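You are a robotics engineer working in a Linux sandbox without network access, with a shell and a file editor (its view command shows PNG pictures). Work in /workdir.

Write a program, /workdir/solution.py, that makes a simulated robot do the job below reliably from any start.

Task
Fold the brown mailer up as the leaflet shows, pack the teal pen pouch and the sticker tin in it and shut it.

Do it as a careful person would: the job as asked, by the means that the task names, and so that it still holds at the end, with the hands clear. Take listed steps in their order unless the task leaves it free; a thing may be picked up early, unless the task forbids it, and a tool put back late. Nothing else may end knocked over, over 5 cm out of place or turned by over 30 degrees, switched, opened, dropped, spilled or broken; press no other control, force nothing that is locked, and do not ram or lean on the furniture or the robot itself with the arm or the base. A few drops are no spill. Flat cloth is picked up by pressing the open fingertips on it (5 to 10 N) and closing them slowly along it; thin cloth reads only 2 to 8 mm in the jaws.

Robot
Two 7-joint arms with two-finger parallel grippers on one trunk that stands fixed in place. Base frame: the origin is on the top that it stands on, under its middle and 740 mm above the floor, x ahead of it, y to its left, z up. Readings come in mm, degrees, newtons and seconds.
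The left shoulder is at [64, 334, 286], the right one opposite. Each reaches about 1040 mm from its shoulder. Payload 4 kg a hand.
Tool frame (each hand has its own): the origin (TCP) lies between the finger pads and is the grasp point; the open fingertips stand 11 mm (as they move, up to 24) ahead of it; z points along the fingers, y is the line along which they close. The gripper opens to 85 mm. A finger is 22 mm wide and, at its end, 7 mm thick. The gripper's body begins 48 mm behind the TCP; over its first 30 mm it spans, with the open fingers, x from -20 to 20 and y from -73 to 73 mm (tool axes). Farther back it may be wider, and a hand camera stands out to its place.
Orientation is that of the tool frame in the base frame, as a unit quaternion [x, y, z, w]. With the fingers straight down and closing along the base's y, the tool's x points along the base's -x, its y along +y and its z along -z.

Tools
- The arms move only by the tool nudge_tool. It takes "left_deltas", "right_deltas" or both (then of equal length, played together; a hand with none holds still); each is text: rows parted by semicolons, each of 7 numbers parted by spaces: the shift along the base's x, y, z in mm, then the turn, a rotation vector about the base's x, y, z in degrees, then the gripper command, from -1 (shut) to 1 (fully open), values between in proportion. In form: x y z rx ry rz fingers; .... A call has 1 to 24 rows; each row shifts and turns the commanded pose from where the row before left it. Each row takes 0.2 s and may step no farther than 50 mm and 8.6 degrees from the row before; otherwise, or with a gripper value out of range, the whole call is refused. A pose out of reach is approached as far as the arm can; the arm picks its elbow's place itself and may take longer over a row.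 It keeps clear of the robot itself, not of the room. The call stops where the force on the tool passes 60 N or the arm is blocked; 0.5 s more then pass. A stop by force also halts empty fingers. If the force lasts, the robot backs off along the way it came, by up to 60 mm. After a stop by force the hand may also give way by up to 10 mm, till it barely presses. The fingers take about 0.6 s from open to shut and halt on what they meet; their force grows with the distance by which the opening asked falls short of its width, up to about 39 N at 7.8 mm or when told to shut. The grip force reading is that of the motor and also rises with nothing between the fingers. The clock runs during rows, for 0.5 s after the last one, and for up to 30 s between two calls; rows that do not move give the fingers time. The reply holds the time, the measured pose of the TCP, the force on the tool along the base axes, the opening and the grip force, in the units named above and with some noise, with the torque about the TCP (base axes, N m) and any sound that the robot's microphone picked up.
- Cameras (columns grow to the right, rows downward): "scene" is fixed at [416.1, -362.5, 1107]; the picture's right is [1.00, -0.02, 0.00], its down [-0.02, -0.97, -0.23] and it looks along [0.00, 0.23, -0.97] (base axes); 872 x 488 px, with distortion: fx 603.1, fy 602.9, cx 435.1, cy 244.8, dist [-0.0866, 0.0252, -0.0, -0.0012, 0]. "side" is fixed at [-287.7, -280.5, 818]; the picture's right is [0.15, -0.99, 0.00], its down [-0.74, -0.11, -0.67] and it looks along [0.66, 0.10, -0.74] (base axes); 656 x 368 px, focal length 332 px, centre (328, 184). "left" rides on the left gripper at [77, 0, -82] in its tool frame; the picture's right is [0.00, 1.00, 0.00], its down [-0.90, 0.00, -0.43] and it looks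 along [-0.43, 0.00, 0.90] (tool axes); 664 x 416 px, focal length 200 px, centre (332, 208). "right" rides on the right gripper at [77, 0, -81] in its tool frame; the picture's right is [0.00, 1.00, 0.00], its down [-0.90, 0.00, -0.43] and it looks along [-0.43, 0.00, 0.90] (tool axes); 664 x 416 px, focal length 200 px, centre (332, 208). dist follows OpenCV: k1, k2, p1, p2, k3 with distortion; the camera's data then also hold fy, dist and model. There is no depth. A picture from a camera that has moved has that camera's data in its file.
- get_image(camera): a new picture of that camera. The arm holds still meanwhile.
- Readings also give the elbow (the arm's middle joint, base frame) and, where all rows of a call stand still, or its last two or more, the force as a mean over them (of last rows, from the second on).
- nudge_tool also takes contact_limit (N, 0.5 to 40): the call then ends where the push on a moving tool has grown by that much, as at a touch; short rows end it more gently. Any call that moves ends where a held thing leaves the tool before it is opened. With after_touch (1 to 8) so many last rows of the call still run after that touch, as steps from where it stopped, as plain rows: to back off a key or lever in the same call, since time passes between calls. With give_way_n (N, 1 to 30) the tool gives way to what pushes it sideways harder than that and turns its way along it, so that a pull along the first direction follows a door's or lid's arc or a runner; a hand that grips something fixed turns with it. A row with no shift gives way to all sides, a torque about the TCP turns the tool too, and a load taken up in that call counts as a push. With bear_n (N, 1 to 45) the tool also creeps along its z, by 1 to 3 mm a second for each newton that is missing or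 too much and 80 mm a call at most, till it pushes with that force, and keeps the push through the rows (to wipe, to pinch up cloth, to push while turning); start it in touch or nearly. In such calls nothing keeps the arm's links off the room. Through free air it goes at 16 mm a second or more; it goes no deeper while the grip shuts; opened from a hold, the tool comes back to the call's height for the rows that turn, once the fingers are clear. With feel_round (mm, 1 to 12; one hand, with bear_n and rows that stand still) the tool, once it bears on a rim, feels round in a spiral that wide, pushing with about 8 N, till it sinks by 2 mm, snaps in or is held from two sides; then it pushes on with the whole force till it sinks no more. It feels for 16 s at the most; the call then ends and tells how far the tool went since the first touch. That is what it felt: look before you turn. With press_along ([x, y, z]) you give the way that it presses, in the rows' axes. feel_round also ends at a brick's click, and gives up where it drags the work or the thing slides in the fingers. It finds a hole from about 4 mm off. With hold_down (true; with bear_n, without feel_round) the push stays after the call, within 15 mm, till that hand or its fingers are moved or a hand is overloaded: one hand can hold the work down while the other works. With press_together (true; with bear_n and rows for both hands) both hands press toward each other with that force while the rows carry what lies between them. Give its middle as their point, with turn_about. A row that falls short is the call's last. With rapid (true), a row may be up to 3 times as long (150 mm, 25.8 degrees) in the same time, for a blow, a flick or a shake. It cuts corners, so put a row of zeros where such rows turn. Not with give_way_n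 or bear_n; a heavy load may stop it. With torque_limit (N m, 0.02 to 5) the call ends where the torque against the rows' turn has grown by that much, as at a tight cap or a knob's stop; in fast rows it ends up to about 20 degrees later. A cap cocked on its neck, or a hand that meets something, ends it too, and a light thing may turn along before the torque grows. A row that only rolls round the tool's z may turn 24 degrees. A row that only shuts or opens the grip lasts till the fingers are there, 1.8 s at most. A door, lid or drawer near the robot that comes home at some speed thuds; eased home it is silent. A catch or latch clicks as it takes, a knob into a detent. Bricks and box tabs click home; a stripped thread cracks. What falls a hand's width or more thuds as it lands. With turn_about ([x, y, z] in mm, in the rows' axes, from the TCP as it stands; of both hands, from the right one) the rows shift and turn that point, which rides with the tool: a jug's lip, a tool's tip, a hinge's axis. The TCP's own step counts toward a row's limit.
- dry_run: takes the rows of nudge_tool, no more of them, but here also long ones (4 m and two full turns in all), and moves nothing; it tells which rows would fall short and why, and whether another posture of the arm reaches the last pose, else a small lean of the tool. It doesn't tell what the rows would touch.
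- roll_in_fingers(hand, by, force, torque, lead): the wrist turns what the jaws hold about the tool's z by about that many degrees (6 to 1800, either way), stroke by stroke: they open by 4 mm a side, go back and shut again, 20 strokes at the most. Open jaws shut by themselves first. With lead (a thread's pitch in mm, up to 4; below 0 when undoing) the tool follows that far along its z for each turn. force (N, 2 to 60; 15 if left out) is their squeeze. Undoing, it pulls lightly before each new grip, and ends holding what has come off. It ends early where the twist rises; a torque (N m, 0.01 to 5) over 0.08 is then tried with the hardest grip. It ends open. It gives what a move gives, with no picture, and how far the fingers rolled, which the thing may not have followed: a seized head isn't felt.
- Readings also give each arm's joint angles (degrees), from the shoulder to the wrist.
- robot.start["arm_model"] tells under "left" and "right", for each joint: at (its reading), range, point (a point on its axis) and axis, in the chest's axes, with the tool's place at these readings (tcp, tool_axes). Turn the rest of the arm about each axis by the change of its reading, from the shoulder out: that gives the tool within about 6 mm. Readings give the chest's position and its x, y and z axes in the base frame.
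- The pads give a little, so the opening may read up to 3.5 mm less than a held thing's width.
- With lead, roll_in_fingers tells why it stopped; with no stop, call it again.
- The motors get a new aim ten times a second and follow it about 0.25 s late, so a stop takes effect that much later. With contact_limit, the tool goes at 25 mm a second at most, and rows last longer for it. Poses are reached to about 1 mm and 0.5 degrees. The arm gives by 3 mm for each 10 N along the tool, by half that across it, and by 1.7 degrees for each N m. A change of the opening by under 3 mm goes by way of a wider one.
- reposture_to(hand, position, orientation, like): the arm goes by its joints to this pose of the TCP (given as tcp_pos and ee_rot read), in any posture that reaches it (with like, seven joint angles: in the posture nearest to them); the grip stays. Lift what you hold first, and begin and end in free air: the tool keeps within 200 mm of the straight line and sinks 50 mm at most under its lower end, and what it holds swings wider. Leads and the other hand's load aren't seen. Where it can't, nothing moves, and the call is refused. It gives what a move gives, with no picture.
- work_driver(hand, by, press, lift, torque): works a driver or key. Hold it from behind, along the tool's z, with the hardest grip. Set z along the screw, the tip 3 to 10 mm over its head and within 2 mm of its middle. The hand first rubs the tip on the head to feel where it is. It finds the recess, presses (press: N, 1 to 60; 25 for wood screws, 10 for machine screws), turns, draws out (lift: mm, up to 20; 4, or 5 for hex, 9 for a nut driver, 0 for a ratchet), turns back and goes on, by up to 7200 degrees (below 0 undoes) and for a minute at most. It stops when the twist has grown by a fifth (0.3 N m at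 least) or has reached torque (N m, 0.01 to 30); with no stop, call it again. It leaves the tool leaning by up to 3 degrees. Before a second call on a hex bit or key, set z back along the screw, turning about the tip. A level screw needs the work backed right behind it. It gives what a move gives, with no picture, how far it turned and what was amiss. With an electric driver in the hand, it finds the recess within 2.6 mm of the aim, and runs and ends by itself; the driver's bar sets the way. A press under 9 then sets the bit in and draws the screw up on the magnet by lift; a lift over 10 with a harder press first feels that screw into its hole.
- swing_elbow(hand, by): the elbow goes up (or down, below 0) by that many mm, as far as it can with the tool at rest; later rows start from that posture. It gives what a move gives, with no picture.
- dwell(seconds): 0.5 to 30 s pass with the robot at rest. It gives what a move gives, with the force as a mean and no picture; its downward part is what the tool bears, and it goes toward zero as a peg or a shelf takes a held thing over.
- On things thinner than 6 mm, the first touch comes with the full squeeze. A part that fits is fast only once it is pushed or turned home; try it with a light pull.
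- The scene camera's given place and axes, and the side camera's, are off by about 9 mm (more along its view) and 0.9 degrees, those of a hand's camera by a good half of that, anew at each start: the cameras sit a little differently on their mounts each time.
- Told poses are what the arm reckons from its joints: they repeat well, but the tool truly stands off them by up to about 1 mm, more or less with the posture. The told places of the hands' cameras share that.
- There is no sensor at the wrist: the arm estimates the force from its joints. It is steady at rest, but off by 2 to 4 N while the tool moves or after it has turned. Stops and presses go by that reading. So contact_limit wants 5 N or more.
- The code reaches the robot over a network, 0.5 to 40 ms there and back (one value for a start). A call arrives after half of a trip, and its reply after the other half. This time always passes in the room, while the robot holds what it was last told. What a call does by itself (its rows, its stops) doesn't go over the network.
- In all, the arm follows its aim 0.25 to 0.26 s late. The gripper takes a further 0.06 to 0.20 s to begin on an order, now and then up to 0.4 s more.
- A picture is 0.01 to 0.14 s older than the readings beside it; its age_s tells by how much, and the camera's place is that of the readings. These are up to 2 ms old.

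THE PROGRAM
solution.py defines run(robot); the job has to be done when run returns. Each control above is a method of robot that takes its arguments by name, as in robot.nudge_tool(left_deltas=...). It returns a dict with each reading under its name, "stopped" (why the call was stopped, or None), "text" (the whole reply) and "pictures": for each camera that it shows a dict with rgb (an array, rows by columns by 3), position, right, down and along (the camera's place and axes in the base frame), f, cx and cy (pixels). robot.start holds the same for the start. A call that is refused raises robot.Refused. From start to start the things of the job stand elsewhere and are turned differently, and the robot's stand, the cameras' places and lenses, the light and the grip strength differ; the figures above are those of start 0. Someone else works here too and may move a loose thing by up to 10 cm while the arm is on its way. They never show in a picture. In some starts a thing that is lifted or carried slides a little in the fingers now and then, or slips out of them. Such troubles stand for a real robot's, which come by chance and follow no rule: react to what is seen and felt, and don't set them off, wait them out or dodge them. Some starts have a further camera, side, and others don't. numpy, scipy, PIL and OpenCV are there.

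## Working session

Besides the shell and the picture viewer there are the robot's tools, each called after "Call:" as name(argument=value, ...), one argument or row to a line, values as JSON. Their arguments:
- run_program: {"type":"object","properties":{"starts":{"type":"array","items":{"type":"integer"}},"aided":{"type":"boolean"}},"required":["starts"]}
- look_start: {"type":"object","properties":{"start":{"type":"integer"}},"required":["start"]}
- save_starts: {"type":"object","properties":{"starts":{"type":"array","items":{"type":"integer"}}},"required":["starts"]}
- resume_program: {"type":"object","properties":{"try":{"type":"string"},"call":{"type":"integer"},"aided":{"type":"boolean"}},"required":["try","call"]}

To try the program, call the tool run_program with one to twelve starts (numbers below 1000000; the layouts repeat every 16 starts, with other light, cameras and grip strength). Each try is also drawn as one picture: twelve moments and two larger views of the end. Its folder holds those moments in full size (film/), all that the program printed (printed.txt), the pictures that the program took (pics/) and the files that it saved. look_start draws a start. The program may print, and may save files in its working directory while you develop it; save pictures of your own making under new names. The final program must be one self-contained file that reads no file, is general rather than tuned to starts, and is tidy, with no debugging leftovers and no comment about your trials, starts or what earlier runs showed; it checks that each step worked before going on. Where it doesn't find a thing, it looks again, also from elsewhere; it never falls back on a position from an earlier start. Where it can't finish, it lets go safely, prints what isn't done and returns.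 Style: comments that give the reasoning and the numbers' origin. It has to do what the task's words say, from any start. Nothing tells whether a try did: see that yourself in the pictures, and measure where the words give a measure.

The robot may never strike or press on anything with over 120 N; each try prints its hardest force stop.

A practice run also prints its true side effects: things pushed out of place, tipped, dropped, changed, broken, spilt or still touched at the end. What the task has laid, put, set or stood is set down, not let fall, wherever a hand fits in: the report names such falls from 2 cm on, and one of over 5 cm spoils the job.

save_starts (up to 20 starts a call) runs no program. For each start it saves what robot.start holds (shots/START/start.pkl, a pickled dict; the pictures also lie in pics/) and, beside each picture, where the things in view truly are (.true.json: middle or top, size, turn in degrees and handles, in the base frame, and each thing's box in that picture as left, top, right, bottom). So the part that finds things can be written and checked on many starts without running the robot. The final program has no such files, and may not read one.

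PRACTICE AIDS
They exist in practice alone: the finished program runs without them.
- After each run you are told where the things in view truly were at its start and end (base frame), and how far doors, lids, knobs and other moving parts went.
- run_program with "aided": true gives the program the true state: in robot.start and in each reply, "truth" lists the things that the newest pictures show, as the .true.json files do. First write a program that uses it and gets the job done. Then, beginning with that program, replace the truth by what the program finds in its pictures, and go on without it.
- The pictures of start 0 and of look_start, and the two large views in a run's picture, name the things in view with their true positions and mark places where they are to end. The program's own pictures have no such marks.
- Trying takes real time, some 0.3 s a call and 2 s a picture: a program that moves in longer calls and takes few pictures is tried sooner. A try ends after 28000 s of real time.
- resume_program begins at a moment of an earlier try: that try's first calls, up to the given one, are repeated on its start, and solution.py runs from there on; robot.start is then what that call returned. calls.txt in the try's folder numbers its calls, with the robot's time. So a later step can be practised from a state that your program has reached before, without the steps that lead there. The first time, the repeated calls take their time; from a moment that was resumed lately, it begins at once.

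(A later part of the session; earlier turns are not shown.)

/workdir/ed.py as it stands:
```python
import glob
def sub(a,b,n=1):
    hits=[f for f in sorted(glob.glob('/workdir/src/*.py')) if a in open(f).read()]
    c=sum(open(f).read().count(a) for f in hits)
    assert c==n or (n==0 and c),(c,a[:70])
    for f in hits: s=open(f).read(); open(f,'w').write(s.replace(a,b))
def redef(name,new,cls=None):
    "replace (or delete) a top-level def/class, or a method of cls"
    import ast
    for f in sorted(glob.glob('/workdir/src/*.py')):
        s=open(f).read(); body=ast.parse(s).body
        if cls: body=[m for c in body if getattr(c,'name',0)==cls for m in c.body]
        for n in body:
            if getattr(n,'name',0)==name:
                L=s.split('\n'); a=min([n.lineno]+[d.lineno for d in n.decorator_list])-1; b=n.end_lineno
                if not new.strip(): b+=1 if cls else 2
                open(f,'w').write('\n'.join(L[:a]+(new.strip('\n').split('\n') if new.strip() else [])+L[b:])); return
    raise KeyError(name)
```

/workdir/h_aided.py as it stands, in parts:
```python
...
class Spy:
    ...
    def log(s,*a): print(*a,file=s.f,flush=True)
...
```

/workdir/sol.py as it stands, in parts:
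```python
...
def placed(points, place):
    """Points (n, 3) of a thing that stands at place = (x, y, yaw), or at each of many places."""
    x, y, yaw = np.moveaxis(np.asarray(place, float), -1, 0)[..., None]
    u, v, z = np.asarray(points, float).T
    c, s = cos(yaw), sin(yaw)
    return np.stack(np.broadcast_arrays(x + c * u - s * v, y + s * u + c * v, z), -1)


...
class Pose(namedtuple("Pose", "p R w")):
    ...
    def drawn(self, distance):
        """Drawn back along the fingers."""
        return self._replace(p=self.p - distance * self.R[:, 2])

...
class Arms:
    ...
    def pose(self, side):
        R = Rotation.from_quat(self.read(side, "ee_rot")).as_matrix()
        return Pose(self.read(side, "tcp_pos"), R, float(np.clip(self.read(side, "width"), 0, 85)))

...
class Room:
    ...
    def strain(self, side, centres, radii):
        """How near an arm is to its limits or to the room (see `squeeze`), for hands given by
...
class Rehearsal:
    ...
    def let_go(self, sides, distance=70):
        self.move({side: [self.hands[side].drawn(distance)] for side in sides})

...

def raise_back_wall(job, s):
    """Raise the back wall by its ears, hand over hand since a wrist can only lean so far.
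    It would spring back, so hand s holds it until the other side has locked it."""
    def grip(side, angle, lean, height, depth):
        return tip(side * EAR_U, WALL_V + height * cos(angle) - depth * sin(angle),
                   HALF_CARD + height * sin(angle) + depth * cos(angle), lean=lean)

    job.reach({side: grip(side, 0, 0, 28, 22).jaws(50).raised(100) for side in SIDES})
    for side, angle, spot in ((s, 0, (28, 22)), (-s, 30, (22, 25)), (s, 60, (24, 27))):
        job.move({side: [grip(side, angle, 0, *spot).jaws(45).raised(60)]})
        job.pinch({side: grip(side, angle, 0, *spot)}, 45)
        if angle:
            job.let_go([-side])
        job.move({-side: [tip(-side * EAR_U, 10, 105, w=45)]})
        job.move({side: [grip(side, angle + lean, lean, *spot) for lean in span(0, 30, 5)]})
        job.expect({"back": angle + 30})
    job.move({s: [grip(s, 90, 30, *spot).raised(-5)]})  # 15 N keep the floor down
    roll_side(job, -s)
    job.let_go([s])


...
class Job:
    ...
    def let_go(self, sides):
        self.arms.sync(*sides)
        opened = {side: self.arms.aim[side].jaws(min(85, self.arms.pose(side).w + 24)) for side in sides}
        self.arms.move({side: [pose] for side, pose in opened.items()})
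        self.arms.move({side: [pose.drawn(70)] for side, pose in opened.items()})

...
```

```bash
cd /workdir && python3 - <<'E'
import ed
ed.sub('s], 45)','s], 38)',2)
ed.sub('''    def let_go(self, sides):
''','''    def let_go(self, sides, distance=70):
''')
ed.sub('[pose.drawn(70)] for side, pose in opened','[pose.drawn(distance)] for side, pose in opened')
E
./mk h_aided.py; export OMP_NUM_THREADS=1; timeout 550 python3 fake.py 4 0 2 8 1 3 5 6 > /tmp/a & timeout 550 python3 fake.py 14 7 9 12 10 11 13 15 >/tmp/b; wait; cat /tmp/a /tmp/b | sed "s/'gap fold_back_ear': -4.0//"
```

```text
== 4  T r tin -1 y-5 lean15 [101 224  28] [285 335  30]  S 12 [1, -1] [336   0  90]  T pouch -1 y-4 lean12 [ 267 -419   74] [334   0 180]  T r tin -1 y-4 lean12 [285 335  30] [334   0  90]
   412s sim, 20s cpu {}
== 0  S 12 [1, -1] [ 420 -240   80]  S 9 [1] [ 420 -240  100]  T pouch 1 y9 lean-25 [  18 -120  270] [ 418 -240   10]  T r tin -1 y-9 lean25 [822 -46 269] [ 418 -240  100]  S 3 [1] [ 324 -160  100]
   443s sim, 25s cpu {}
== 2  T pouch 1 y0 lean0 [652 155  64] [670 160   0]  T r tin -1 y-10 lean30 [ 17 133 447] [-100   90  270]  S 12 [-1, 1] [420 240 100]  S 9 [1] [420 240  80]  T pouch 1 y0 lean0 [670 160   0] [418 240 170]  S 4 [1] [324 160  80]  T r tin 1 y-4 lean12 [-100   90  270] [322 160  80]
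   466s sim, 27s cpu {'strain transfer>transfer>travel': 28.6, 'strain prepare>slide': 1.1, }
== 8  S 11 [1] [288 -60  90]  S 10 [1] [288  60  90]  T r tin 1 y-10 lean30 [214 342  62] [285 580  90]  S 8 [1] [252  40  50]  T pouch 1 y-45 lean30 [ 155 -310  189] [ 285 -470  180]  S 6 [1] [264 -20 100]  T pouch -1 y-4 lean12 [ 285 -470  360] [262 -20 190]  T r tin 1 y0 lean0 [285 580  90] [262 -20 100]
   514s sim, 21s cpu {'strain make_way_for>make_way>travel': 23.5, , 'strain transfer>transfer>travel': 2.1, 'strain prepare>transfer>transfer': 2.1}
== 1  T r tin 1 y-5 lean15 [260  86  59] [-100   90  270]  S 12 [1, -1] [336   0  90]  T pouch -1 y-4 lean12 [ 182 -568  -44] [334   0 180]  T r tin 1 y-4 lean12 [-100   90  270] [334   0  90]
   441s sim, 21s cpu {}
== 3  S 12 [-1, 1] [222 -88  58]  S 12 [1, -1] [336   0  90]  T pouch 1 y-8 lean22 [ 265 -399  144] [334   0   0]  T r tin -1 y-9 lean25 [ 62 220  35] [334   0  90]
   428s sim, 20s cpu {'gap slide>reach>travel': -69.0, 'gap reach>make_way>travel': -17.0, 'strain prepare>slide': 1.0, , 'strain transfer>transfer>travel': 0.9}
== 5  T pouch 1 y10 lean-30 [ 196 -263  336] [ 320 -470    0]  S 11 [1] [336   0  90]  T pouch -1 y0 lean0 [ 320 -470    0] [334   0 180]  T r tin -1 y-4 lean12 [214 285  69] [334   0  90]
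   425s sim, 20s cpu {, 'gap transfer>transfer>travel': -6.0}
== 6  T r tin -1 y15 lean-45 [ 80 234 233] [285 510 180]  S 12 [1, -1] [264 -40  70]  S 10 [1] [288  60  90]  S 8 [1] [252  40  50]  S 6 [1] [264 -20 100]  T pouch -1 y-8 lean22 [ 196 -338   74] [262 -20 190]  T r tin 1 y-4 lean12 [285 510 410] [262 -20 100]
   463s sim, 17s cpu {}
== 14  T r tin 1 y-5 lean15 [  37 -133   98] [460 -85  30]  S 12 [1, -1] [ 29  -2 155]  S 12 [1, -1] [204  20 130]  S 11 [1] [324 -40 100]  T r tin -1 y5 lean-15 [460 -85 230] [ 530 -120  180]  S 9 [1] [ 372 -160  110]  S 6 [1] [312 -40 100]  S 5 [1] [ 288 -160   90]  T pouch 1 y-4 lean12 [ 72 545 164] [ 286 -160    0]  T r tin 1 y0 lean0 [ 530 -120  270] [ 286 -160   90]
   517s sim, 30s cpu {'strain slide>reach>travel': 2.9, 'strain fold_front_wall>reach>travel': 8.2, , 'strain fold_wings>pinch': 0.9, 'strain fold_wings': 1.0}
== 7  S 12 [1, -1] [264 -40  70]  S 10 [1] [288  60  90]  S 8 [1] [252  40  50]  S 6 [1] [264 -20 100]  T pouch -1 y-45 lean30 [   8 -208  254] [ 145 -120  180]  T pouch -1 y-4 lean12 [ 145 -120  180] [262 -20 190]  T r tin -1 y-4 lean12 [226 372  45] [262 -20 100]
   466s sim, 18s cpu {}
== 9  T r tin 1 y-0 lean0 [109  46  69] [-100   90  210]  S 12 [1, -1] [336   0  90]  S 7 [1] [312 -20  90]  T pouch -1 y0 lean0 [ 206 -594   34] [310 -20 180]  T r tin 1 y-4 lean12 [-100   90  220] [310 -20  90]
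   457s sim, 20s cpu {}
== 12  T r tin 1 y-5 lean15 [254 371 100] [320 510  60]  S 12 [1, -1] [336   0  90]  T pouch 1 y9 lean-25 [ 200 -290   11] [334   0   0]  T r tin 1 y0 lean0 [320 510  60] [334   0  90]
   413s sim, 19s cpu {}
== 10  S 12 [1, -1] [348 -20  90]  T pouch 1 y9 lean-25 [ 231 -424  -42] [346 -20   0]  T r tin -1 y-4 lean12 [217 341  64] [346 -20  90]  S 2 [1] [312   0  90]
   414s sim, 19s cpu {}
== 11  T r tin -1 y-5 lean15 [145 171 383] [-100   90  270]  S 12 [1, -1] [336   0  90]  T pouch -1 y-8 lean22 [ 228 -517  -48] [334   0 180]  T r tin 1 y-4 lean12 [-100   90  270] [334   0  90]
   445s sim, 20s cpu {'strain transfer>transfer>travel': 42.8, 'strain slide>reach>travel': 2.6, }
== 13  T r tin -1 y5 lean-15 [120 110 225] [-100   90   90]  S 12 [1, -1] [336   0  90]  T pouch -1 y0 lean0 [ 177 -606  -32] [334   0 180]  T r tin 1 y-4 lean12 [-100   90  270] [334   0  90]
   437s sim, 22s cpu {'strain transfer>transfer>travel': 35.2, 'strain slide>reach>travel': 1.0, }
== 15  T r tin -1 y5 lean-15 [270 236 169] [250 300 210]  T pouch 1 y40 lean-15 [ 186 -298   10] [ 320 -435    0]  T r tin 1 y-5 lean15 [250 300 440] [320 510  30]  S 11 [1] [336   0  90]  T pouch -1 y-4 lean12 [ 320 -435    0] [334   0 180]  T r tin 1 y0 lean0 [320 510  30] [334   0  90]
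   448s sim, 20s cpu {}
```

```bash
cd /workdir && python3 - <<'E'
import ed
ed.sub('np.arange(-100, 700, 35), np.arange(-750','np.arange(150, 700, 35), np.arange(-750')
ed.sub('''                take = self.room.strain(side, placed(centres, sources), radii) + crowding
''','''                across = max(0, -side * sources[0, 1]) / 1500
                take = self.room.strain(side, placed(centres, sources), radii) + crowding + across
''')
E
./mk h_aided.py
```

```text
(no output)
```

Call:
run_program(
  starts=[4,10,12,0],
  aided=true,
)

```text
start 4: the program ran to its end; ended at 577 s after 342 calls; force stops 0; side effects: none; picture: runs/031_start4/film.png
truly, at the start (base frame, mm): brown mailer middle [227.0, -31.0, 2.0], turned 73.0 degrees; teal pen pouch middle [267.0, -419.0, 11.0], turned 74.0 degrees; brown mailer inside top [223.0, -30.0, 3.0], turned 73.0 degrees; sticker tin middle [101.0, 224.0, 9.0], turned -22.0 degrees; brown mailer right front ear middle [345.0, 58.0, 2.0], turned to -0.0 degrees (shut 90.0, open 0.0); brown mailer right wall top middle [275.0, 127.0, 2.0], turned to 0.0 degrees (shut 90.0, open 0.0); brown mailer right inner wall middle [285.0, 159.0, 2.0], turned to 0.0 degrees (shut 90.0, open 0.0); brown mailer right outer wall middle [265.0, 93.0, 2.0], turned to -0.0 degrees (shut 90.0, open 0.0); brown mailer front wall middle [311.0, -57.0, 2.0], turned to 0.0 degrees (shut 90.0, open 0.0); brown mailer left front ear middle [275.0, -171.0, 2.0], turned to -0.0 degrees (shut 90.0, open 0.0); brown mailer right back ear middle [179.0, 109.0, 2.0], turned to 0.0 degrees (shut 90.0, open 0.0); brown mailer left inner wall middle [170.0, -222.0, 2.0], turned to 0.0 degrees (shut 90.0, open 0.0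); brown mailer left wall top middle [179.0, -189.0, 2.0], turned to 0.0 degrees (shut 90.0, open 0.0); brown mailer left outer wall middle [190.0, -156.0, 2.0], turned to -0.0 degrees (shut 90.0, open 0.0)
truly, at the end (base frame, mm): brown mailer middle [334.0, -38.0, 2.0], turned 95.0 degrees; teal pen pouch middle [339.0, -37.0, 14.0], turned -175.0 degrees; brown mailer inside top [330.0, -38.0, 3.0], turned 95.0 degrees; brown mailer lid middle [326.0, -38.0, 68.0], turned to 91.8 degrees (shut 90.0, open 0.0); brown mailer tuck flap middle [384.0, -33.0, 43.0], turned to 85.4 degrees (shut 90.0, open 0.0); brown mailer front wall middle [393.0, -32.0, 33.0], turned to 84.0 degrees (shut 90.0, open 0.0); brown mailer back wall middle [274.0, -43.0, 33.0], turned to 84.5 degrees (shut 90.0, open 0.0); brown mailer right wall top middle [325.0, 57.0, 65.0], turned to 88.4 degrees (shut 90.0, open 0.0); brown mailer right lid wing middle [320.0, 49.0, 45.0], turned to 88.9 degrees (shut 90.0, open 0.0); brown mailer left wall top middle [343.0, -132.0, 65.0], turned to 88.6 degrees (shut 90.0, open 0.0); brown mailer right front ear middle [359.0, 60.0, 34.0], turned to 89.4 degrees (shut 90.0, open 0.0); brown mailer right inner wall middle [325.0, 54.0, 34.0], turned to 91.0 degrees (shut 90.0, open 0.0); brown mailer left lid wing middle [336.0, -125.0, 45.0], turned to 88.9 degrees (shut 90.0, open 0.0); brown mailer right outer wall middle [324.0, 61.0, 33.0], turned to 89.5 degrees (shut 90.0, open 0.0); brown mailer left back ear middle [308.0, -135.0, 34.0], turned to 89.4 degrees (shut 90.0, open 0.0); brown mailer left front ear middle [377.0, -129.0, 34.0], turned to 89.4 degrees (shut 90.0, open 0.0)
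truly, parts that move: brown mailer right front ear turns from 90 (shut) to 0 (open) degrees: -0 at the start, -27.9 to 149.9 on the way, 89.4 at the end; brown mailer right wall top turns from 90 (shut) to 0 (open) degrees: 0 at the start, 0 to 98.4 on the way, 88.4 at the end; brown mailer right inner wall turns from 90 (shut) to 0 (open) degrees: 0 at the start, 0 to 109.1 on the way, 91 at the end; brown mailer right outer wall turns from 90 (shut) to 0 (open) degrees: -0 at the start, -0.1 to 90.4 on the way, 89.5 at the end; brown mailer front wall turns from 90 (shut) to 0 (open) degrees: 0 at the start, -0.3 to 147 on the way, 84 at the end; brown mailer left front ear turns from 90 (shut) to 0 (open) degrees: -0 at the start, -27.9 to 150.5 on the way, 89.4 at the end; brown mailer right back ear turns from 90 (shut) to 0 (open) degrees: 0 at the start, 0 to 170 on the way, 89.4 at the end; brown mailer left inner wall turns from 90 (shut) to 0 (open) degrees: 0 at the start, 0 to 108.7 on the way, 90.8 at the end
DONE 576.8

start 10: the program ran to its end; ended at 156 s after 53 calls; force stops 0; side effects: none; picture: runs/031_start10/film.png
truly, at the start (base frame, mm): brown mailer middle [220.0, -52.0, 2.0], turned 100.0 degrees; teal pen pouch middle [231.0, -424.0, 11.0], turned -42.0 degrees; brown mailer inside top [216.0, -53.0, 3.0], turned 100.0 degrees; sticker tin middle [217.0, 341.0, 9.0], turned -146.0 degrees; brown mailer right front ear middle [285.0, 81.0, 2.0], turned to -0.0 degrees (shut 90.0, open 0.0); brown mailer front wall middle [307.0, -37.0, 2.0], turned to 0.0 degrees (shut 90.0, open 0.0); brown mailer left front ear middle [327.0, -155.0, 2.0], turned to -0.0 degrees (shut 90.0, open 0.0)
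truly, at the end (base frame, mm): brown mailer middle [348.0, -19.0, 2.0], turned 90.0 degrees; teal pen pouch middle [231.0, -424.0, 11.0], turned -42.0 degrees; brown mailer inside top [344.0, -19.0, 3.0], turned 90.0 degrees; sticker tin middle [217.0, 341.0, 9.0], turned -146.0 degrees; brown mailer front wall middle [435.0, -18.0, 1.0], turned to -1.0 degrees (shut 90.0, open 0.0); brown mailer back wall middle [259.0, -19.0, 2.0], turned to 0.0 degrees (shut 90.0, open 0.0); brown mailer right front ear middle [434.0, 102.0, 1.0], turned to -0.0 degrees (shut 90.0, open 0.0); brown mailer right back ear middle [260.0, 101.0, 2.0], turned to 0.0 degrees (shut 90.0, open 0.0); brown mailer right outer wall middle [347.0, 111.0, 2.0], turned to 0.0 degrees (shut 90.0, open 0.0); brown mailer lid middle [173.0, -19.0, 2.0], turned to -0.0 degrees (shut 90.0, open 0.0); brown mailer right wall top middle [347.0, 146.0, 2.0], turned to 0.0 degrees (shut 90.0, open 0.0); brown mailer left back ear middle [262.0, -139.0, 2.0], turned to 0.0 degrees (shut 90.0, open 0.0); brown mailer left front ear middle [435.0, -138.0, 1.0], turned to -0.4 degrees (shut 90.0, open 0.0); brown mailer left outer wall middle [348.0, -149.0, 2.0], turned to 0.0 degrees (shut 90.0, open 0.0); brown mailer right lid wing middle [172.0, 91.0, 2.0], turned to 0.0 degrees (shut 90.0, open 0.0); brown mailer right inner wall middle [346.0, 181.0, 2.0], turned to -0.0 degrees (shut 90.0, open 0.0)
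truly, parts that move: brown mailer right front ear turns from 90 (shut) to 0 (open) degrees: -0 at the start, -0 to 0.4 on the way, -0 at the end; brown mailer front wall turns from 90 (shut) to 0 (open) degrees: 0 at the start, -1.3 to 1.2 on the way, -1 at the end; brown mailer left front ear turns from 90 (shut) to 0 (open) degrees: -0 at the start, -0.5 to -0 on the way, -0.4 at the end; brown mailer left inner wall turns from 90 (shut) to 0 (open) degrees: 0 at the start, 0 to 0 on the way, 0 at the end; brown mailer left wall top turns from 90 (shut) to 0 (open) degrees: 0 at the start, 0 to 0 on the way, 0 at the end; brown mailer left outer wall turns from 90 (shut) to 0 (open) degrees: -0 at the start, -0 to -0 on the way, 0 at the end; brown mailer left back ear turns from 90 (shut) to 0 (open) degrees: 0 at the start, 0 to 0 on the way, 0 at the end; brown mailer back wall turns from 90 (shut) to 0 (open) degrees: -0 at the start, -0 to -0 on the way, 0 at the end
FAIL fold the front wall 53 SystemError('third try')

start 12: the program ran to its end; ended at 344 s after 193 calls; force stops 0; side effects: order box right inner is still touched; picture: runs/031_start12/film.png
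truly, at the start (base frame, mm): brown mailer middle [244.0, 123.0, 2.0], turned 116.0 degrees; teal pen pouch middle [200.0, -290.0, 11.0], turned -169.0 degrees; brown mailer inside top [240.0, 121.0, 3.0], turned 116.0 degrees; sticker tin middle [254.0, 371.0, 9.0], turned -120.0 degrees; brown mailer left front ear middle [374.0, 53.0, 2.0], turned to -0.0 degrees (shut 90.0, open 0.0); brown mailer left wall top middle [316.0, -25.0, 2.0], turned to 0.0 degrees (shut 90.0, open 0.0); brown mailer left outer wall middle [301.0, 6.0, 2.0], turned to -0.0 degrees (shut 90.0, open 0.0); brown mailer left inner wall middle [331.0, -56.0, 2.0], turned to 0.0 degrees (shut 90.0, open 0.0); brown mailer front wall middle [323.0, 161.0, 2.0], turned to 0.0 degrees (shut 90.0, open 0.0); brown mailer left back ear middle [218.0, -23.0, 2.0], turned to 0.0 degrees (shut 90.0, open 0.0); brown mailer back wall middle [165.0, 85.0, 2.0], turned to -0.0 degrees (shut 90.0, open 0.0); brown mailer left lid wing middle [135.0, -52.0, 2.0], turned to 0.0 degrees (shut 90.0, open 0.0); brown mailer right front ear middle [270.0, 269.0, 2.0], turned to -0.0 degrees (shut 90.0, open 0.0); brown mailer right outer wall middle [187.0, 240.0, 2.0], turned to -0.0 degrees (shut 90.0, open 0.0); brown mailer lid middle [87.0, 47.0, 2.0], turned to -0.0 degrees (shut 90.0, open 0.0); brown mailer right back ear middle [114.0, 193.0, 2.0], turned to 0.0 degrees (shut 90.0, open 0.0)
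truly, at the end (base frame, mm): brown mailer middle [341.0, 5.0, 19.0], turned 92.0 degrees; teal pen pouch middle [200.0, -290.0, 11.0], turned -169.0 degrees; brown mailer inside top [336.0, 5.0, 20.0], turned 92.0 degrees; sticker tin middle [325.0, 510.0, 9.0], turned -161.0 degrees; brown mailer left front ear middle [365.0, -89.0, 61.0], turned to 89.0 degrees (shut 90.0, open 0.0); brown mailer right inner wall middle [317.0, 125.0, 79.0], turned to 61.0 degrees (shut 90.0, open 0.0); brown mailer right front ear middle [360.0, 102.0, 60.0], turned to 87.1 degrees (shut 90.0, open 0.0); brown mailer left outer wall middle [344.0, -125.0, 20.0], turned to 0.2 degrees (shut 90.0, open 0.0); brown mailer left back ear middle [273.0, -93.0, 37.0], turned to 85.7 degrees (shut 90.0, open 0.0); brown mailer right wall top middle [323.0, 152.0, 60.0], turned to 49.0 degrees (shut 90.0, open 0.0); brown mailer right outer wall middle [331.0, 128.0, 38.0], turned to 39.3 degrees (shut 90.0, open 0.0); brown mailer left wall top middle [345.0, -159.0, 20.0], turned to -0.0 degrees (shut 90.0, open 0.0); brown mailer front wall middle [387.0, 7.0, 68.0], turned to 85.6 degrees (shut 90.0, open 0.0); brown mailer right back ear middle [268.0, 100.0, 37.0], turned to 86.3 degrees (shut 90.0, open 0.0); brown mailer left inner wall middle [346.0, -194.0, 20.0], turned to -0.0 degrees (shut 90.0, open 0.0); brown mailer back wall middle [258.0, 3.0, 15.0], turned to 44.0 degrees (shut 90.0, open 0.0)
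truly, parts that move: brown mailer left front ear turns from 90 (shut) to 0 (open) degrees: -0 at the start, -27.9 to 149.6 on the way, 89 at the end; brown mailer left wall top turns from 90 (shut) to 0 (open) degrees: 0 at the start, 0 to 0 on the way, -0 at the end; brown mailer left outer wall turns from 90 (shut) to 0 (open) degrees: -0 at the start, -0 to 3.9 on the way, 0.2 at the end; brown mailer left inner wall turns from 90 (shut) to 0 (open) degrees: 0 at the start, 0 to 0 on the way, -0 at the end; brown mailer front wall turns from 90 (shut) to 0 (open) degrees: 0 at the start, -0.2 to 146.9 on the way, 85.6 at the end; brown mailer left back ear turns from 90 (shut) to 0 (open) degrees: 0 at the start, 0 to 170 on the way, 85.7 at the end; brown mailer back wall turns from 90 (shut) to 0 (open) degrees: -0 at the start, -0 to 91.8 on the way, 44 at the end; brown mailer left lid wing turns from 90 (shut) to 0 (open) degrees: 0 at the start, 0 to 0.2 on the way, 0.2 at the end
FAIL raise the back wall 193 SystemError('third try')

start 0: the program ran to its end; ended at 603 s after 329 calls; force stops 0; side effects: none; picture: runs/031_start0/film.png
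truly, at the start (base frame, mm): brown mailer middle [431.0, -230.0, 2.0], turned -29.0 degrees; teal pen pouch middle [18.0, -120.0, 11.0], turned 90.0 degrees; brown mailer inside top [433.0, -227.0, 3.0], turned -29.0 degrees; sticker tin middle [822.0, -46.0, 9.0], turned 119.0 degrees; mailer leaflet middle [440.0, 177.0, 133.0], turned -12.0 degrees; brown mailer left lid wing middle [420.0, -24.0, 2.0], turned to 0.0 degrees (shut 90.0, open 0.0); brown mailer left back ear middle [369.0, -96.0, 2.0], turned to 0.0 degrees (shut 90.0, open 0.0); brown mailer lid middle [516.0, -78.0, 2.0], turned to -0.0 degrees (shut 90.0, open 0.0); brown mailer tuck flap middle [557.0, -6.0, 2.0], turned to -0.0 degrees (shut 90.0, open 0.0); brown mailer left wall top middle [287.0, -150.0, 2.0], turned to 0.0 degrees (shut 90.0, open 0.0); brown mailer left inner wall middle [257.0, -133.0, 2.0], turned to 0.0 degrees (shut 90.0, open 0.0); brown mailer left outer wall middle [317.0, -167.0, 2.0], turned to -0.0 degrees (shut 90.0, open 0.0); brown mailer back wall middle [474.0, -154.0, 2.0], turned to -0.0 degrees (shut 90.0, open 0.0); brown mailer right front ear middle [493.0, -365.0, 2.0], turned to -0.0 degrees (shut 90.0, open 0.0); brown mailer front wall middle [388.0, -307.0, 2.0], turned to 0.0 degrees (shut 90.0, open 0.0); brown mailer left front ear middle [284.0, -247.0, 2.0], turned to -0.0 degrees (shut 90.0, open 0.0)
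truly, at the end (base frame, mm): brown mailer middle [343.0, -161.0, 2.0], turned 98.0 degrees; teal pen pouch middle [354.0, -156.0, 14.0], turned 10.0 degrees; brown mailer inside top [339.0, -161.0, 3.0], turned 98.0 degrees; sticker tin middle [355.0, -155.0, 34.0], turned -52.0 degrees; brown mailer lid middle [339.0, -161.0, 69.0], turned to 87.7 degrees (shut 90.0, open 0.0); brown mailer tuck flap middle [396.0, -153.0, 45.0], turned to 89.6 degrees (shut 90.0, open 0.0); brown mailer front wall middle [403.0, -152.0, 33.0], turned to 83.3 degrees (shut 90.0, open 0.0); brown mailer back wall middle [286.0, -169.0, 33.0], turned to 87.9 degrees (shut 90.0, open 0.0); brown mailer left wall top middle [357.0, -255.0, 65.0], turned to 82.1 degrees (shut 90.0, open 0.0); brown mailer left lid wing middle [354.0, -247.0, 46.0], turned to 88.9 degrees (shut 90.0, open 0.0); brown mailer left front ear middle [392.0, -250.0, 34.0], turned to 89.5 degrees (shut 90.0, open 0.0); brown mailer left inner wall middle [356.0, -251.0, 34.0], turned to 97.1 degrees (shut 90.0, open 0.0); brown mailer left outer wall middle [357.0, -258.0, 33.0], turned to 89.6 degrees (shut 90.0, open 0.0); brown mailer right front ear middle [365.0, -65.0, 34.0], turned to 98.8 degrees (shut 90.0, open 0.0); brown mailer right lid wing middle [326.0, -59.0, 51.0], turned to 48.2 degrees (shut 90.0, open 0.0); brown mailer right back ear middle [290.0, -57.0, 32.0], turned to 51.1 degrees (shut 90.0, open 0.0)
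truly, parts that move: brown mailer left lid wing turns from 90 (shut) to 0 (open) degrees: 0 at the start, 0 to 95.8 on the way, 88.9 at the end; brown mailer left back ear turns from 90 (shut) to 0 (open) degrees: 0 at the start, 0 to 169.8 on the way, 89.5 at the end; brown mailer lid turns from 90 (shut) to 0 (open) degrees: -0 at the start, -4.5 to 87.7 on the way, 87.7 at the end; brown mailer tuck flap turns from 90 (shut) to 0 (open) degrees: -0 at the start, -1.4 to 101.7 on the way, 89.6 at the end; brown mailer left wall top turns from 90 (shut) to 0 (open) degrees: 0 at the start, 0 to 99.4 on the way, 82.1 at the end; brown mailer left inner wall turns from 90 (shut) to 0 (open) degrees: 0 at the start, 0 to 106.8 on the way, 97.1 at the end; brown mailer left outer wall turns from 90 (shut) to 0 (open) degrees: -0 at the start, -0.1 to 90.3 on the way, 89.6 at the end; brown mailer back wall turns from 90 (shut) to 0 (open) degrees: -0 at the start, -0 to 91.2 on the way, 87.9 at the end
DONE 602.9
```

```bash
cd /workdir
cat > lg <<'E'
#!/bin/bash
# lg RUN START [pattern|a,b] : overview or call range
f=$(ls -d /workdir/runs/*$1_start$2)/log.txt
if [ -z "$3" ]; then grep -E "^[A-Z=]|\|" $f | cut -c1-${W:-200}; else awk -v a=$3 -v b=$4 '$1+0>0{n=$1+0} n>=a&&n<=b' $f | cut -c1-${W:-230}; fi
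E
chmod +x lg; ./lg 031 4 | grep -v PLAN; ./lg 031 10 20 36
```

```text
===== fold the front wall
LOOK 2 [227.2 -31.2  73.1] d [-0.6 -1.1 -0. ] tilt 0 
LOOK 3 [334.4  -0.4  90.3] d [-1.6 -0.4  0.3] tilt 0 
LOOK 4 [334.4  -0.4  90.3] d [0. 0. 0.] tilt 0 
LOOK 5 [333.6   0.   90.2] d [-0.8  0.4 -0.1] tilt 0 front=88 fe+=-13 fe-=-13
===== fold the left back ear
LOOK 6 [333.6   0.1  90.2] d [0.  0.1 0. ] tilt 0 
LOOK 7 [333.1   0.4  90.6] d [-0.5  0.3  0.4] tilt 0 be+=86
===== fold the right back ear
LOOK 8 [333.1   0.4  90.6] d [0. 0. 0.] tilt 0 
LOOK 9 [333.1   0.1  90.5] d [ 0.  -0.3 -0.2] tilt 0 be-=85
===== fold the front ears
LOOK 10 [333.2   0.   90.4] d [ 0.1 -0.1 -0.1] tilt 0 
LOOK 11 [332.4  -1.   90.9] d [-0.8 -1.   0.5] tilt 0 fe+=90 fe-=90
===== raise the back wall
LOOK 12 [332.4  -1.   90.9] d [0. 0. 0.] tilt 0 
LOOK 13 [347.8  -0.8  90. ] d [-0.2 -0.8  0. ] tilt 0 
LOOK 14 [347.9  -0.7  90. ] d [0.1 0.1 0. ] tilt 0 
LOOK 15 [350.4   0.4  90.3] d [2.5 1.2 0.2] tilt 0 back=89 be+=90
LOOK 16 [347.    0.4  89.5] d [-3.4 -0.  -0.8] tilt 22 front=85 back=41 be+=86 t-=20 i-=2
===== raise the back wall
LOOK 17 [333.1   0.3  89.7] d [-13.9  -0.1   0.2] tilt 41 
LOOK 18 [350.3   0.1  89.9] d [17.2 -0.2  0.2] tilt 0 back=90 lid=0 be-=90
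186 342s roll_side>press l*[91 -5 67] F[4 2 24] w0 r[-94 46 25] F[-1 -3 24] w3 | heard: click, click
LOOK 19 [350.7   0.   89.6] d [ 0.4 -0.1 -0.3] tilt 0 be+=89 o+=90 t+=91 i+=88 be-=85
===== fold the right side
LOOK 20 [350.6   0.2  89.6] d [-0.1  0.2 -0. ] tilt 0 back=84
LOOK 21 [288.6 -40.6 100.3] d [ 0.6 -0.6  0.3] tilt 0 front=90
LOOK 22 [288.7 -40.7 100.4] d [ 0.1 -0.1  0.1] tilt 0 
LOOK 23 [289.3 -40.9 100.6] d [ 0.6 -0.2  0.2] tilt 0 
230 402s roll_side>press l[94 -5 28] F[4 -3 11] w10 r*[-92 -4 67] F[0 4 22] w0 | heard: click, click
LOOK 24 [290.  -41.3 100.6] d [ 0.7 -0.4  0.1] tilt 0 be-=90 o-=90 t-=89 i-=91
===== pack the pen pouch
LOOK 25 [290.  -41.3 100.6] d [0. 0. 0.] tilt 0 
TRANSFER pen pouch -1 [ 0.  -4.3 29. ] [ 0.   0.2 -1. ] [ 268.5 -414.5   74. ] [288.  -41.7 190.6] 3.0
SIGHT 26 pen pouch expected [ 268.5 -414.5   74. ] 0 seen [ 268. -418.   74.] true ([267.0, -419.0, 11.0], 74.0, 0)
SIGHT 27 pen pouch expected [312.6 -37.1 190.6] 85.0 seen [315.1 -35.6  11. ] true ([313.0, -39.0, 95.0], -170.0, 1)
LOOK 28 [313.2 -36.4 100.6] d [23.2  4.9  0. ] tilt 0 front=84
===== pack the sticker tin
LOOK 29 [315.3 -40.3  98.4] d [ 2.1 -3.9 -2.3] tilt 0 
TRANSFER sticker tin -1 [ 0.  -8.8 29. ] [ 0.   0.4 -0.9] [102. 226.  30.] [313.4 -40.6  98.4] 25.0
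SIGHT 30 sticker tin expected [102. 226.  30.] 0 seen [ 99. 224.   0.] true ([101.0, 224.0, 9.0], -22.0, 0)
SIGHT 31 sticker tin expected [338.1 -37.   98.4] 85.0 seen [338.1 -32.    0. ] true ([339.0, -36.0, 94.0], 47.0, 0)
LOOK 32 [315.2 -40.4  98.4] d [-0.1 -0.1  0.1] tilt 0 
===== crease the tuck flap
LOOK 33 [315.1 -40.3  98.3] d [-0.1  0.1 -0.1] tilt 0 
LOOK 34 [315.  -41.1  98.1] d [-0.1 -0.8 -0.2] tilt 0 lid=1 tuck=38
===== fold the wings in
LOOK 35 [315.  -41.3  98.1] d [ 0.  -0.3  0. ] tilt 0 
LOOK 36 [322.2 -39.   95.7] d [ 7.2  2.4 -2.4] tilt 0 lid=61 tuck=29 w+=88 w-=88
===== shut the lid
LOOK 37 [322.2 -39.   95.7] d [0. 0. 0.] tilt 0 
LOOK 38 [333.6 -37.7  95.5] d [11.4  1.2 -0.2] tilt 0 lid=92 tuck=85
20 56s go>travel l[165 -81 92] F[-2 0 -1] w0 r*[26 37 93] F[1 -1 -4] w0
21 59s go>travel l*[26 -136 91] F[-4 -0 -2] w0 r[26 36 93] F[1 -0 -4] w0
LOOK 4 [347.4 -20.   90.2] d [0. 0. 0.] tilt 0 
25 61s fold_front_wall>press l[26 -136 91] F[-4 -0 -1] w0 r*[26 36 15] F[0 0 -3] w0
26 62s fold_front_wall>press l[26 -136 91] F[-5 0 -1] w0 r*[26 35 2] F[-4 3 17] w0
27 64s fold_front_wall>lift_flap l*[27 -135 -0] F[-4 -0 -2] w0 r[26 35 2] F[-3 3 17] w0
28 65s fold_front_wall>lift_flap l*[26 -130 1] F[-5 -9 -2] w0 r[26 35 2] F[-3 3 17] w0
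29 70s fold_front_wall l*[27 -28 31] F[-5 -1 -2] w0 r[26 36 2] F[-3 4 17] w0
30 71s fold_front_wall l*[27 -21 20] F[-5 -1 -2] w0 r[26 36 2] F[-3 4 17] w0
31 102s fold_front_wall dwell l[27 -21 21] F[-4 -2 -2] w0 r[27 35 2] F[-3 3 17] w0
32 104s fold_front_wall l*[27 -99 67] F[-4 0 -2] w0 r[27 35 2] F[-3 3 17] w0
33 105s fold_front_wall l*[26 -136 101] F[-4 0 -3] w0 r*[26 36 103] F[-0 -0 -4] w0
LOOK 5 [347.4 -19.4  90.3] d [0.  0.6 0.1] tilt 0 
===== fold the front wall
PLAN +1[347 -19  90] +1 -1 +1 +1 +1 -1 +1 +1 -1 +1[312   0  90] +1
```

View /workdir/runs/031_start4/film.png

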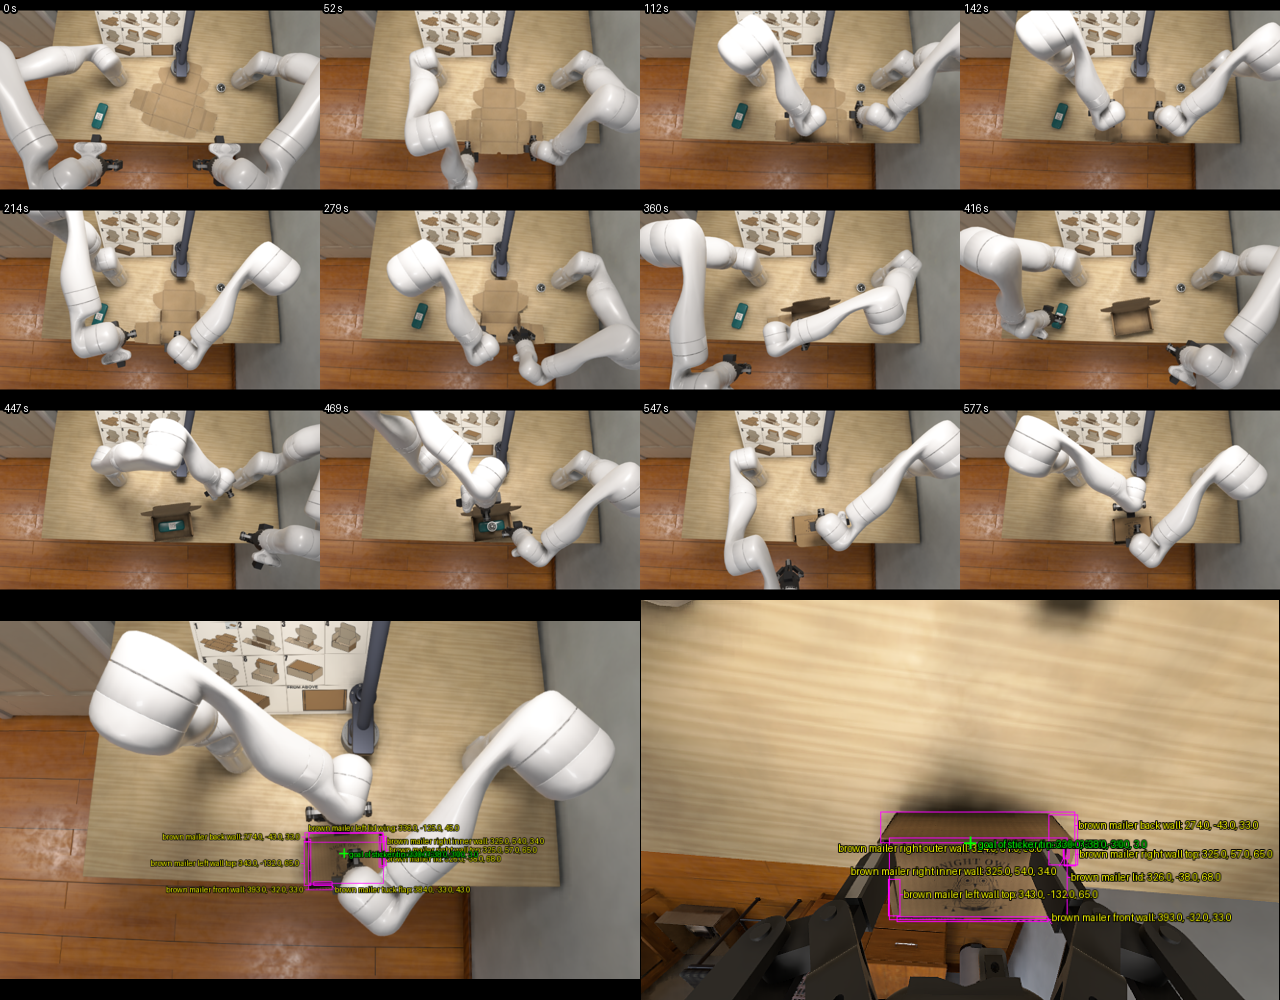

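```bash
cd /workdir && W=130; export W; ./lg 031 4 106 132 | cut -d' ' -f1,3- | sed 's/raise_back_wall//;s/roll_side//'; ./lg 031 12 | grep -A30 "raise the" | grep -v PLAN;  ./lg 031 0 | grep -v PLAN | grep -v "tilt 0 $"
```

```text
106  l*[94 69 35] F[4 -3 3] w3 r[-95 10 106] F[3 -0 -4] w45
107  l[94 69 34] F[3 -3 4] w3 r*[-95 64 97] F[1 -2 1] w45
108 >pinch l[94 69 34] F[3 -3 4] w3 r*[-95 64 36] F[1 -1 -0] w45
109 >pinch l[94 69 34] F[2 -2 3] w3 r*[-95 64 34] F[-0 -2 0] w3
110 >let_go l*[95 70 34] F[3 -3 2] w27 r[-95 63 35] F[1 -1 1] w3
111 >let_go l*[95 35 95] F[3 -2 1] w27 r[-95 63 35] F[1 -1 2] w3
112  l*[96 11 104] F[5 -3 -1] w45 r[-95 63 35] F[1 -1 2] w3
113  l[96 11 104] F[4 -3 -1] w45 r*[-95 46 34] F[1 -1 3] w3
114  l*[95 46 97] F[3 -3 1] w45 r[-95 46 34] F[2 -1 3] w3
115 >pinch l*[95 46 38] F[4 -3 -1] w45 r[-95 46 34] F[1 -1 3] w3
116 >pinch l*[95 46 35] F[2 -4 0] w3 r[-95 46 34] F[2 -1 3] w3
117 >let_go l[96 46 36] F[4 -2 2] w3 r*[-96 45 33] F[1 -2 -1] w27
118 >let_go l[95 46 36] F[5 -2 2] w3 r*[-95 11 94] F[-0 -2 -3] w27
119  l[95 46 36] F[4 -2 1] w3 r*[-96 10 104] F[2 -2 -2] w45
120  l*[95 30 26] F[4 -1 6] w3 r[-96 10 104] F[2 -2 -3] w45
121  l*[95 30 26] F[5 -1 16] w3 r[-96 10 104] F[2 -2 -2] w45
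122 go>travel l[95 30 26] F[4 -3 17] w3 r*[-248 1 99] F[1 -2 -1] w0
LOOK [350.4   0.4  90.3] d [2.5 1.2 0.2] tilt 0 back=89 be+=90
126 >lift_flap l[94 32 26] F[4 -2 17] w3 r*[-248 0 0] F[1 -1 7] w0
127 >lift_flap l[94 32 26] F[4 -2 17] w3 r*[-240 0 0] F[-7 -2 8] w0
128 > l[95 32 26] F[6 -3 15] w3 r*[-108 -0 92] F[0 -4 -1] w0
129 > l[95 32 26] F[6 -3 16] w3 r*[-247 -5 102] F[2 -1 -0] w50
130 > l[95 32 26] F[6 -3 15] w3 r*[-246 -4 44] F[2 -0 1] w50
131 > l[95 32 26] F[6 -3 16] w3 r*[-80 -6 64] F[-1 -1 0] w50
132 > l[95 32 26] F[6 -3 16] w3 r*[-77 -7 31] F[2 -2 -1] w48
===== raise the back wall
LOOK 14 [336.9   2.3  90. ] d [0.1 0.1 0. ] tilt 0 
LOOK 15 [339.8   3.1  91.2] d [2.9 0.8 1.1] tilt 0 back=89 be-=89
LOOK 16 [338.    3.6  91.2] d [-1.8  0.5  0.1] tilt 23 front=85 back=42 t+=7 be-=86
===== raise the back wall
LOOK 17 [323.4   3.2  91.1] d [-14.6  -0.4  -0.1] tilt 42 
LOOK 18 [340.2   4.1  91.8] d [16.9  0.8  0.7] tilt 0 back=91 be-=89
LOOK 19 [340.6   5.4  91.5] d [ 0.4  1.3 -0.3] tilt 18 back=44 fe+=87 o+=39 t+=49 i+=61 be-=86
===== raise the back wall
Traceback (most recent call last):
SystemError: third try
===== fold the front wall
LOOK 5 [ 417.8 -240.    80. ] d [-2.2 -1.8 -0.1] tilt 0 front=7
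===== fold the front wall
LOOK 7 [ 416.8 -240.4   80.1] d [-1.  -0.4  0.1] tilt 0 front=88 fe+=-13 fe-=-13
===== fold the left back ear
LOOK 9 [ 416.9 -240.4   80.1] d [0. 0. 0.] tilt 0 be+=85
===== fold the right back ear
LOOK 11 [ 417.4 -240.5   79.8] d [ 0.5 -0.1 -0.2] tilt 0 be-=86
===== fold the front ears
LOOK 15 [ 421.8 -241.4  100.6] d [ 1.8 -1.4  0.7] tilt 0 fe+=89 fe-=90
===== raise the back wall
LOOK 17 [ 423.7 -241.4  100.4] d [ 1.8 -0.  -0.2] tilt 0 back=89 lid=-2 be+=90
156 336s roll_side>press l[94 32 25] F[-3 -2 6] w3 r*[-93 -5 67] F[-1 6 24] w0 | heard: click, click
LOOK 18 [ 424.3 -242.3  100.9] d [ 0.6 -0.9  0.4] tilt 0 be+=86 be-=90 o-=90 t-=87 i-=92
===== fold the left side
LOOK 19 [ 424.4 -242.4  100.9] d [ 0. -0. -0.] tilt 0 back=84
LOOK 21 [ 424.4 -242.7  100.9] d [-0.6  0.2 -0.3] tilt 0 o+=6 t+=90 i+=90
===== pack the pen pouch
LOOK 23 [ 324.6 -160.6  100.4] d [ 0.6 -0.6  0.4] tilt 0 front=90
LOOK 24 [ 324.7 -160.7  100.2] d [ 0.1 -0.1 -0.1] tilt 0 t+=28 i+=1
TRANSFER pen pouch 1 [ 0.  -7.7 28.8] [ 0.   0.4 -0.9] [  20.5 -120.5   91. ] [ 322.7 -161.    10.2] 3.0
SIGHT 25 pen pouch expected [  20.5 -120.5   91. ] 0 seen [  19. -119.   90.] true ([18.0, -120.0, 11.0], 90.0, 0)
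SIGHT 26 pen pouch expected [ 347.3 -156.6   10.2] 85.0 seen [ 347.8 -156.1   10. ] true ([347.0, -156.0, 97.0], 10.0, 1)
LOOK 27 [ 323.4 -161.8  100.3] d [-1.3 -1.2  0. ] tilt 0 front=83 t-=82 i-=97
===== pack the sticker tin
TRANSFER sticker tin -1 [ 0.  -8.8 29. ] [ 0.   0.4 -0.9] [821. -47. 270.] [ 321.4 -162.   100.2] 25.0
SIGHT 29 sticker tin expected [821. -47. 270.] 0 seen [823. -45.   0.] true ([822.0, -46.0, 9.0], 119.0, 0)
SIGHT 30 sticker tin expected [ 346.  -157.6  100.2] 85.0 seen [ 325.  -129.6    0. ] true ([348.0, -157.0, 95.0], -51.0, 0)
===== crease the tuck flap
LOOK 33 [ 323. -163.  100.] d [-0.3 -1.  -0.1] tilt 0 lid=1 tuck=38
===== fold the wings in
LOOK 35 [ 335.  -162.1   97. ] d [12.   1.  -2.9] tilt 0 back=91 lid=49 tuck=28 fe+=87 w+=61 w-=88
===== shut the lid
LOOK 36 [ 335.  -162.1   97. ] d [0. 0. 0.] tilt 0 be+=73
LOOK 37 [ 336.7 -162.1   97.1] d [ 1.7 -0.   0.1] tilt 0 front=87 lid=56 tuck=42 be+=62 w+=50
===== shut the lid
LOOK 39 [ 343.  -160.9   98.1] d [6.3 1.2 1. ] tilt 0 front=83 back=88 lid=88 tuck=90 fe+=99 be+=51 w+=48
```

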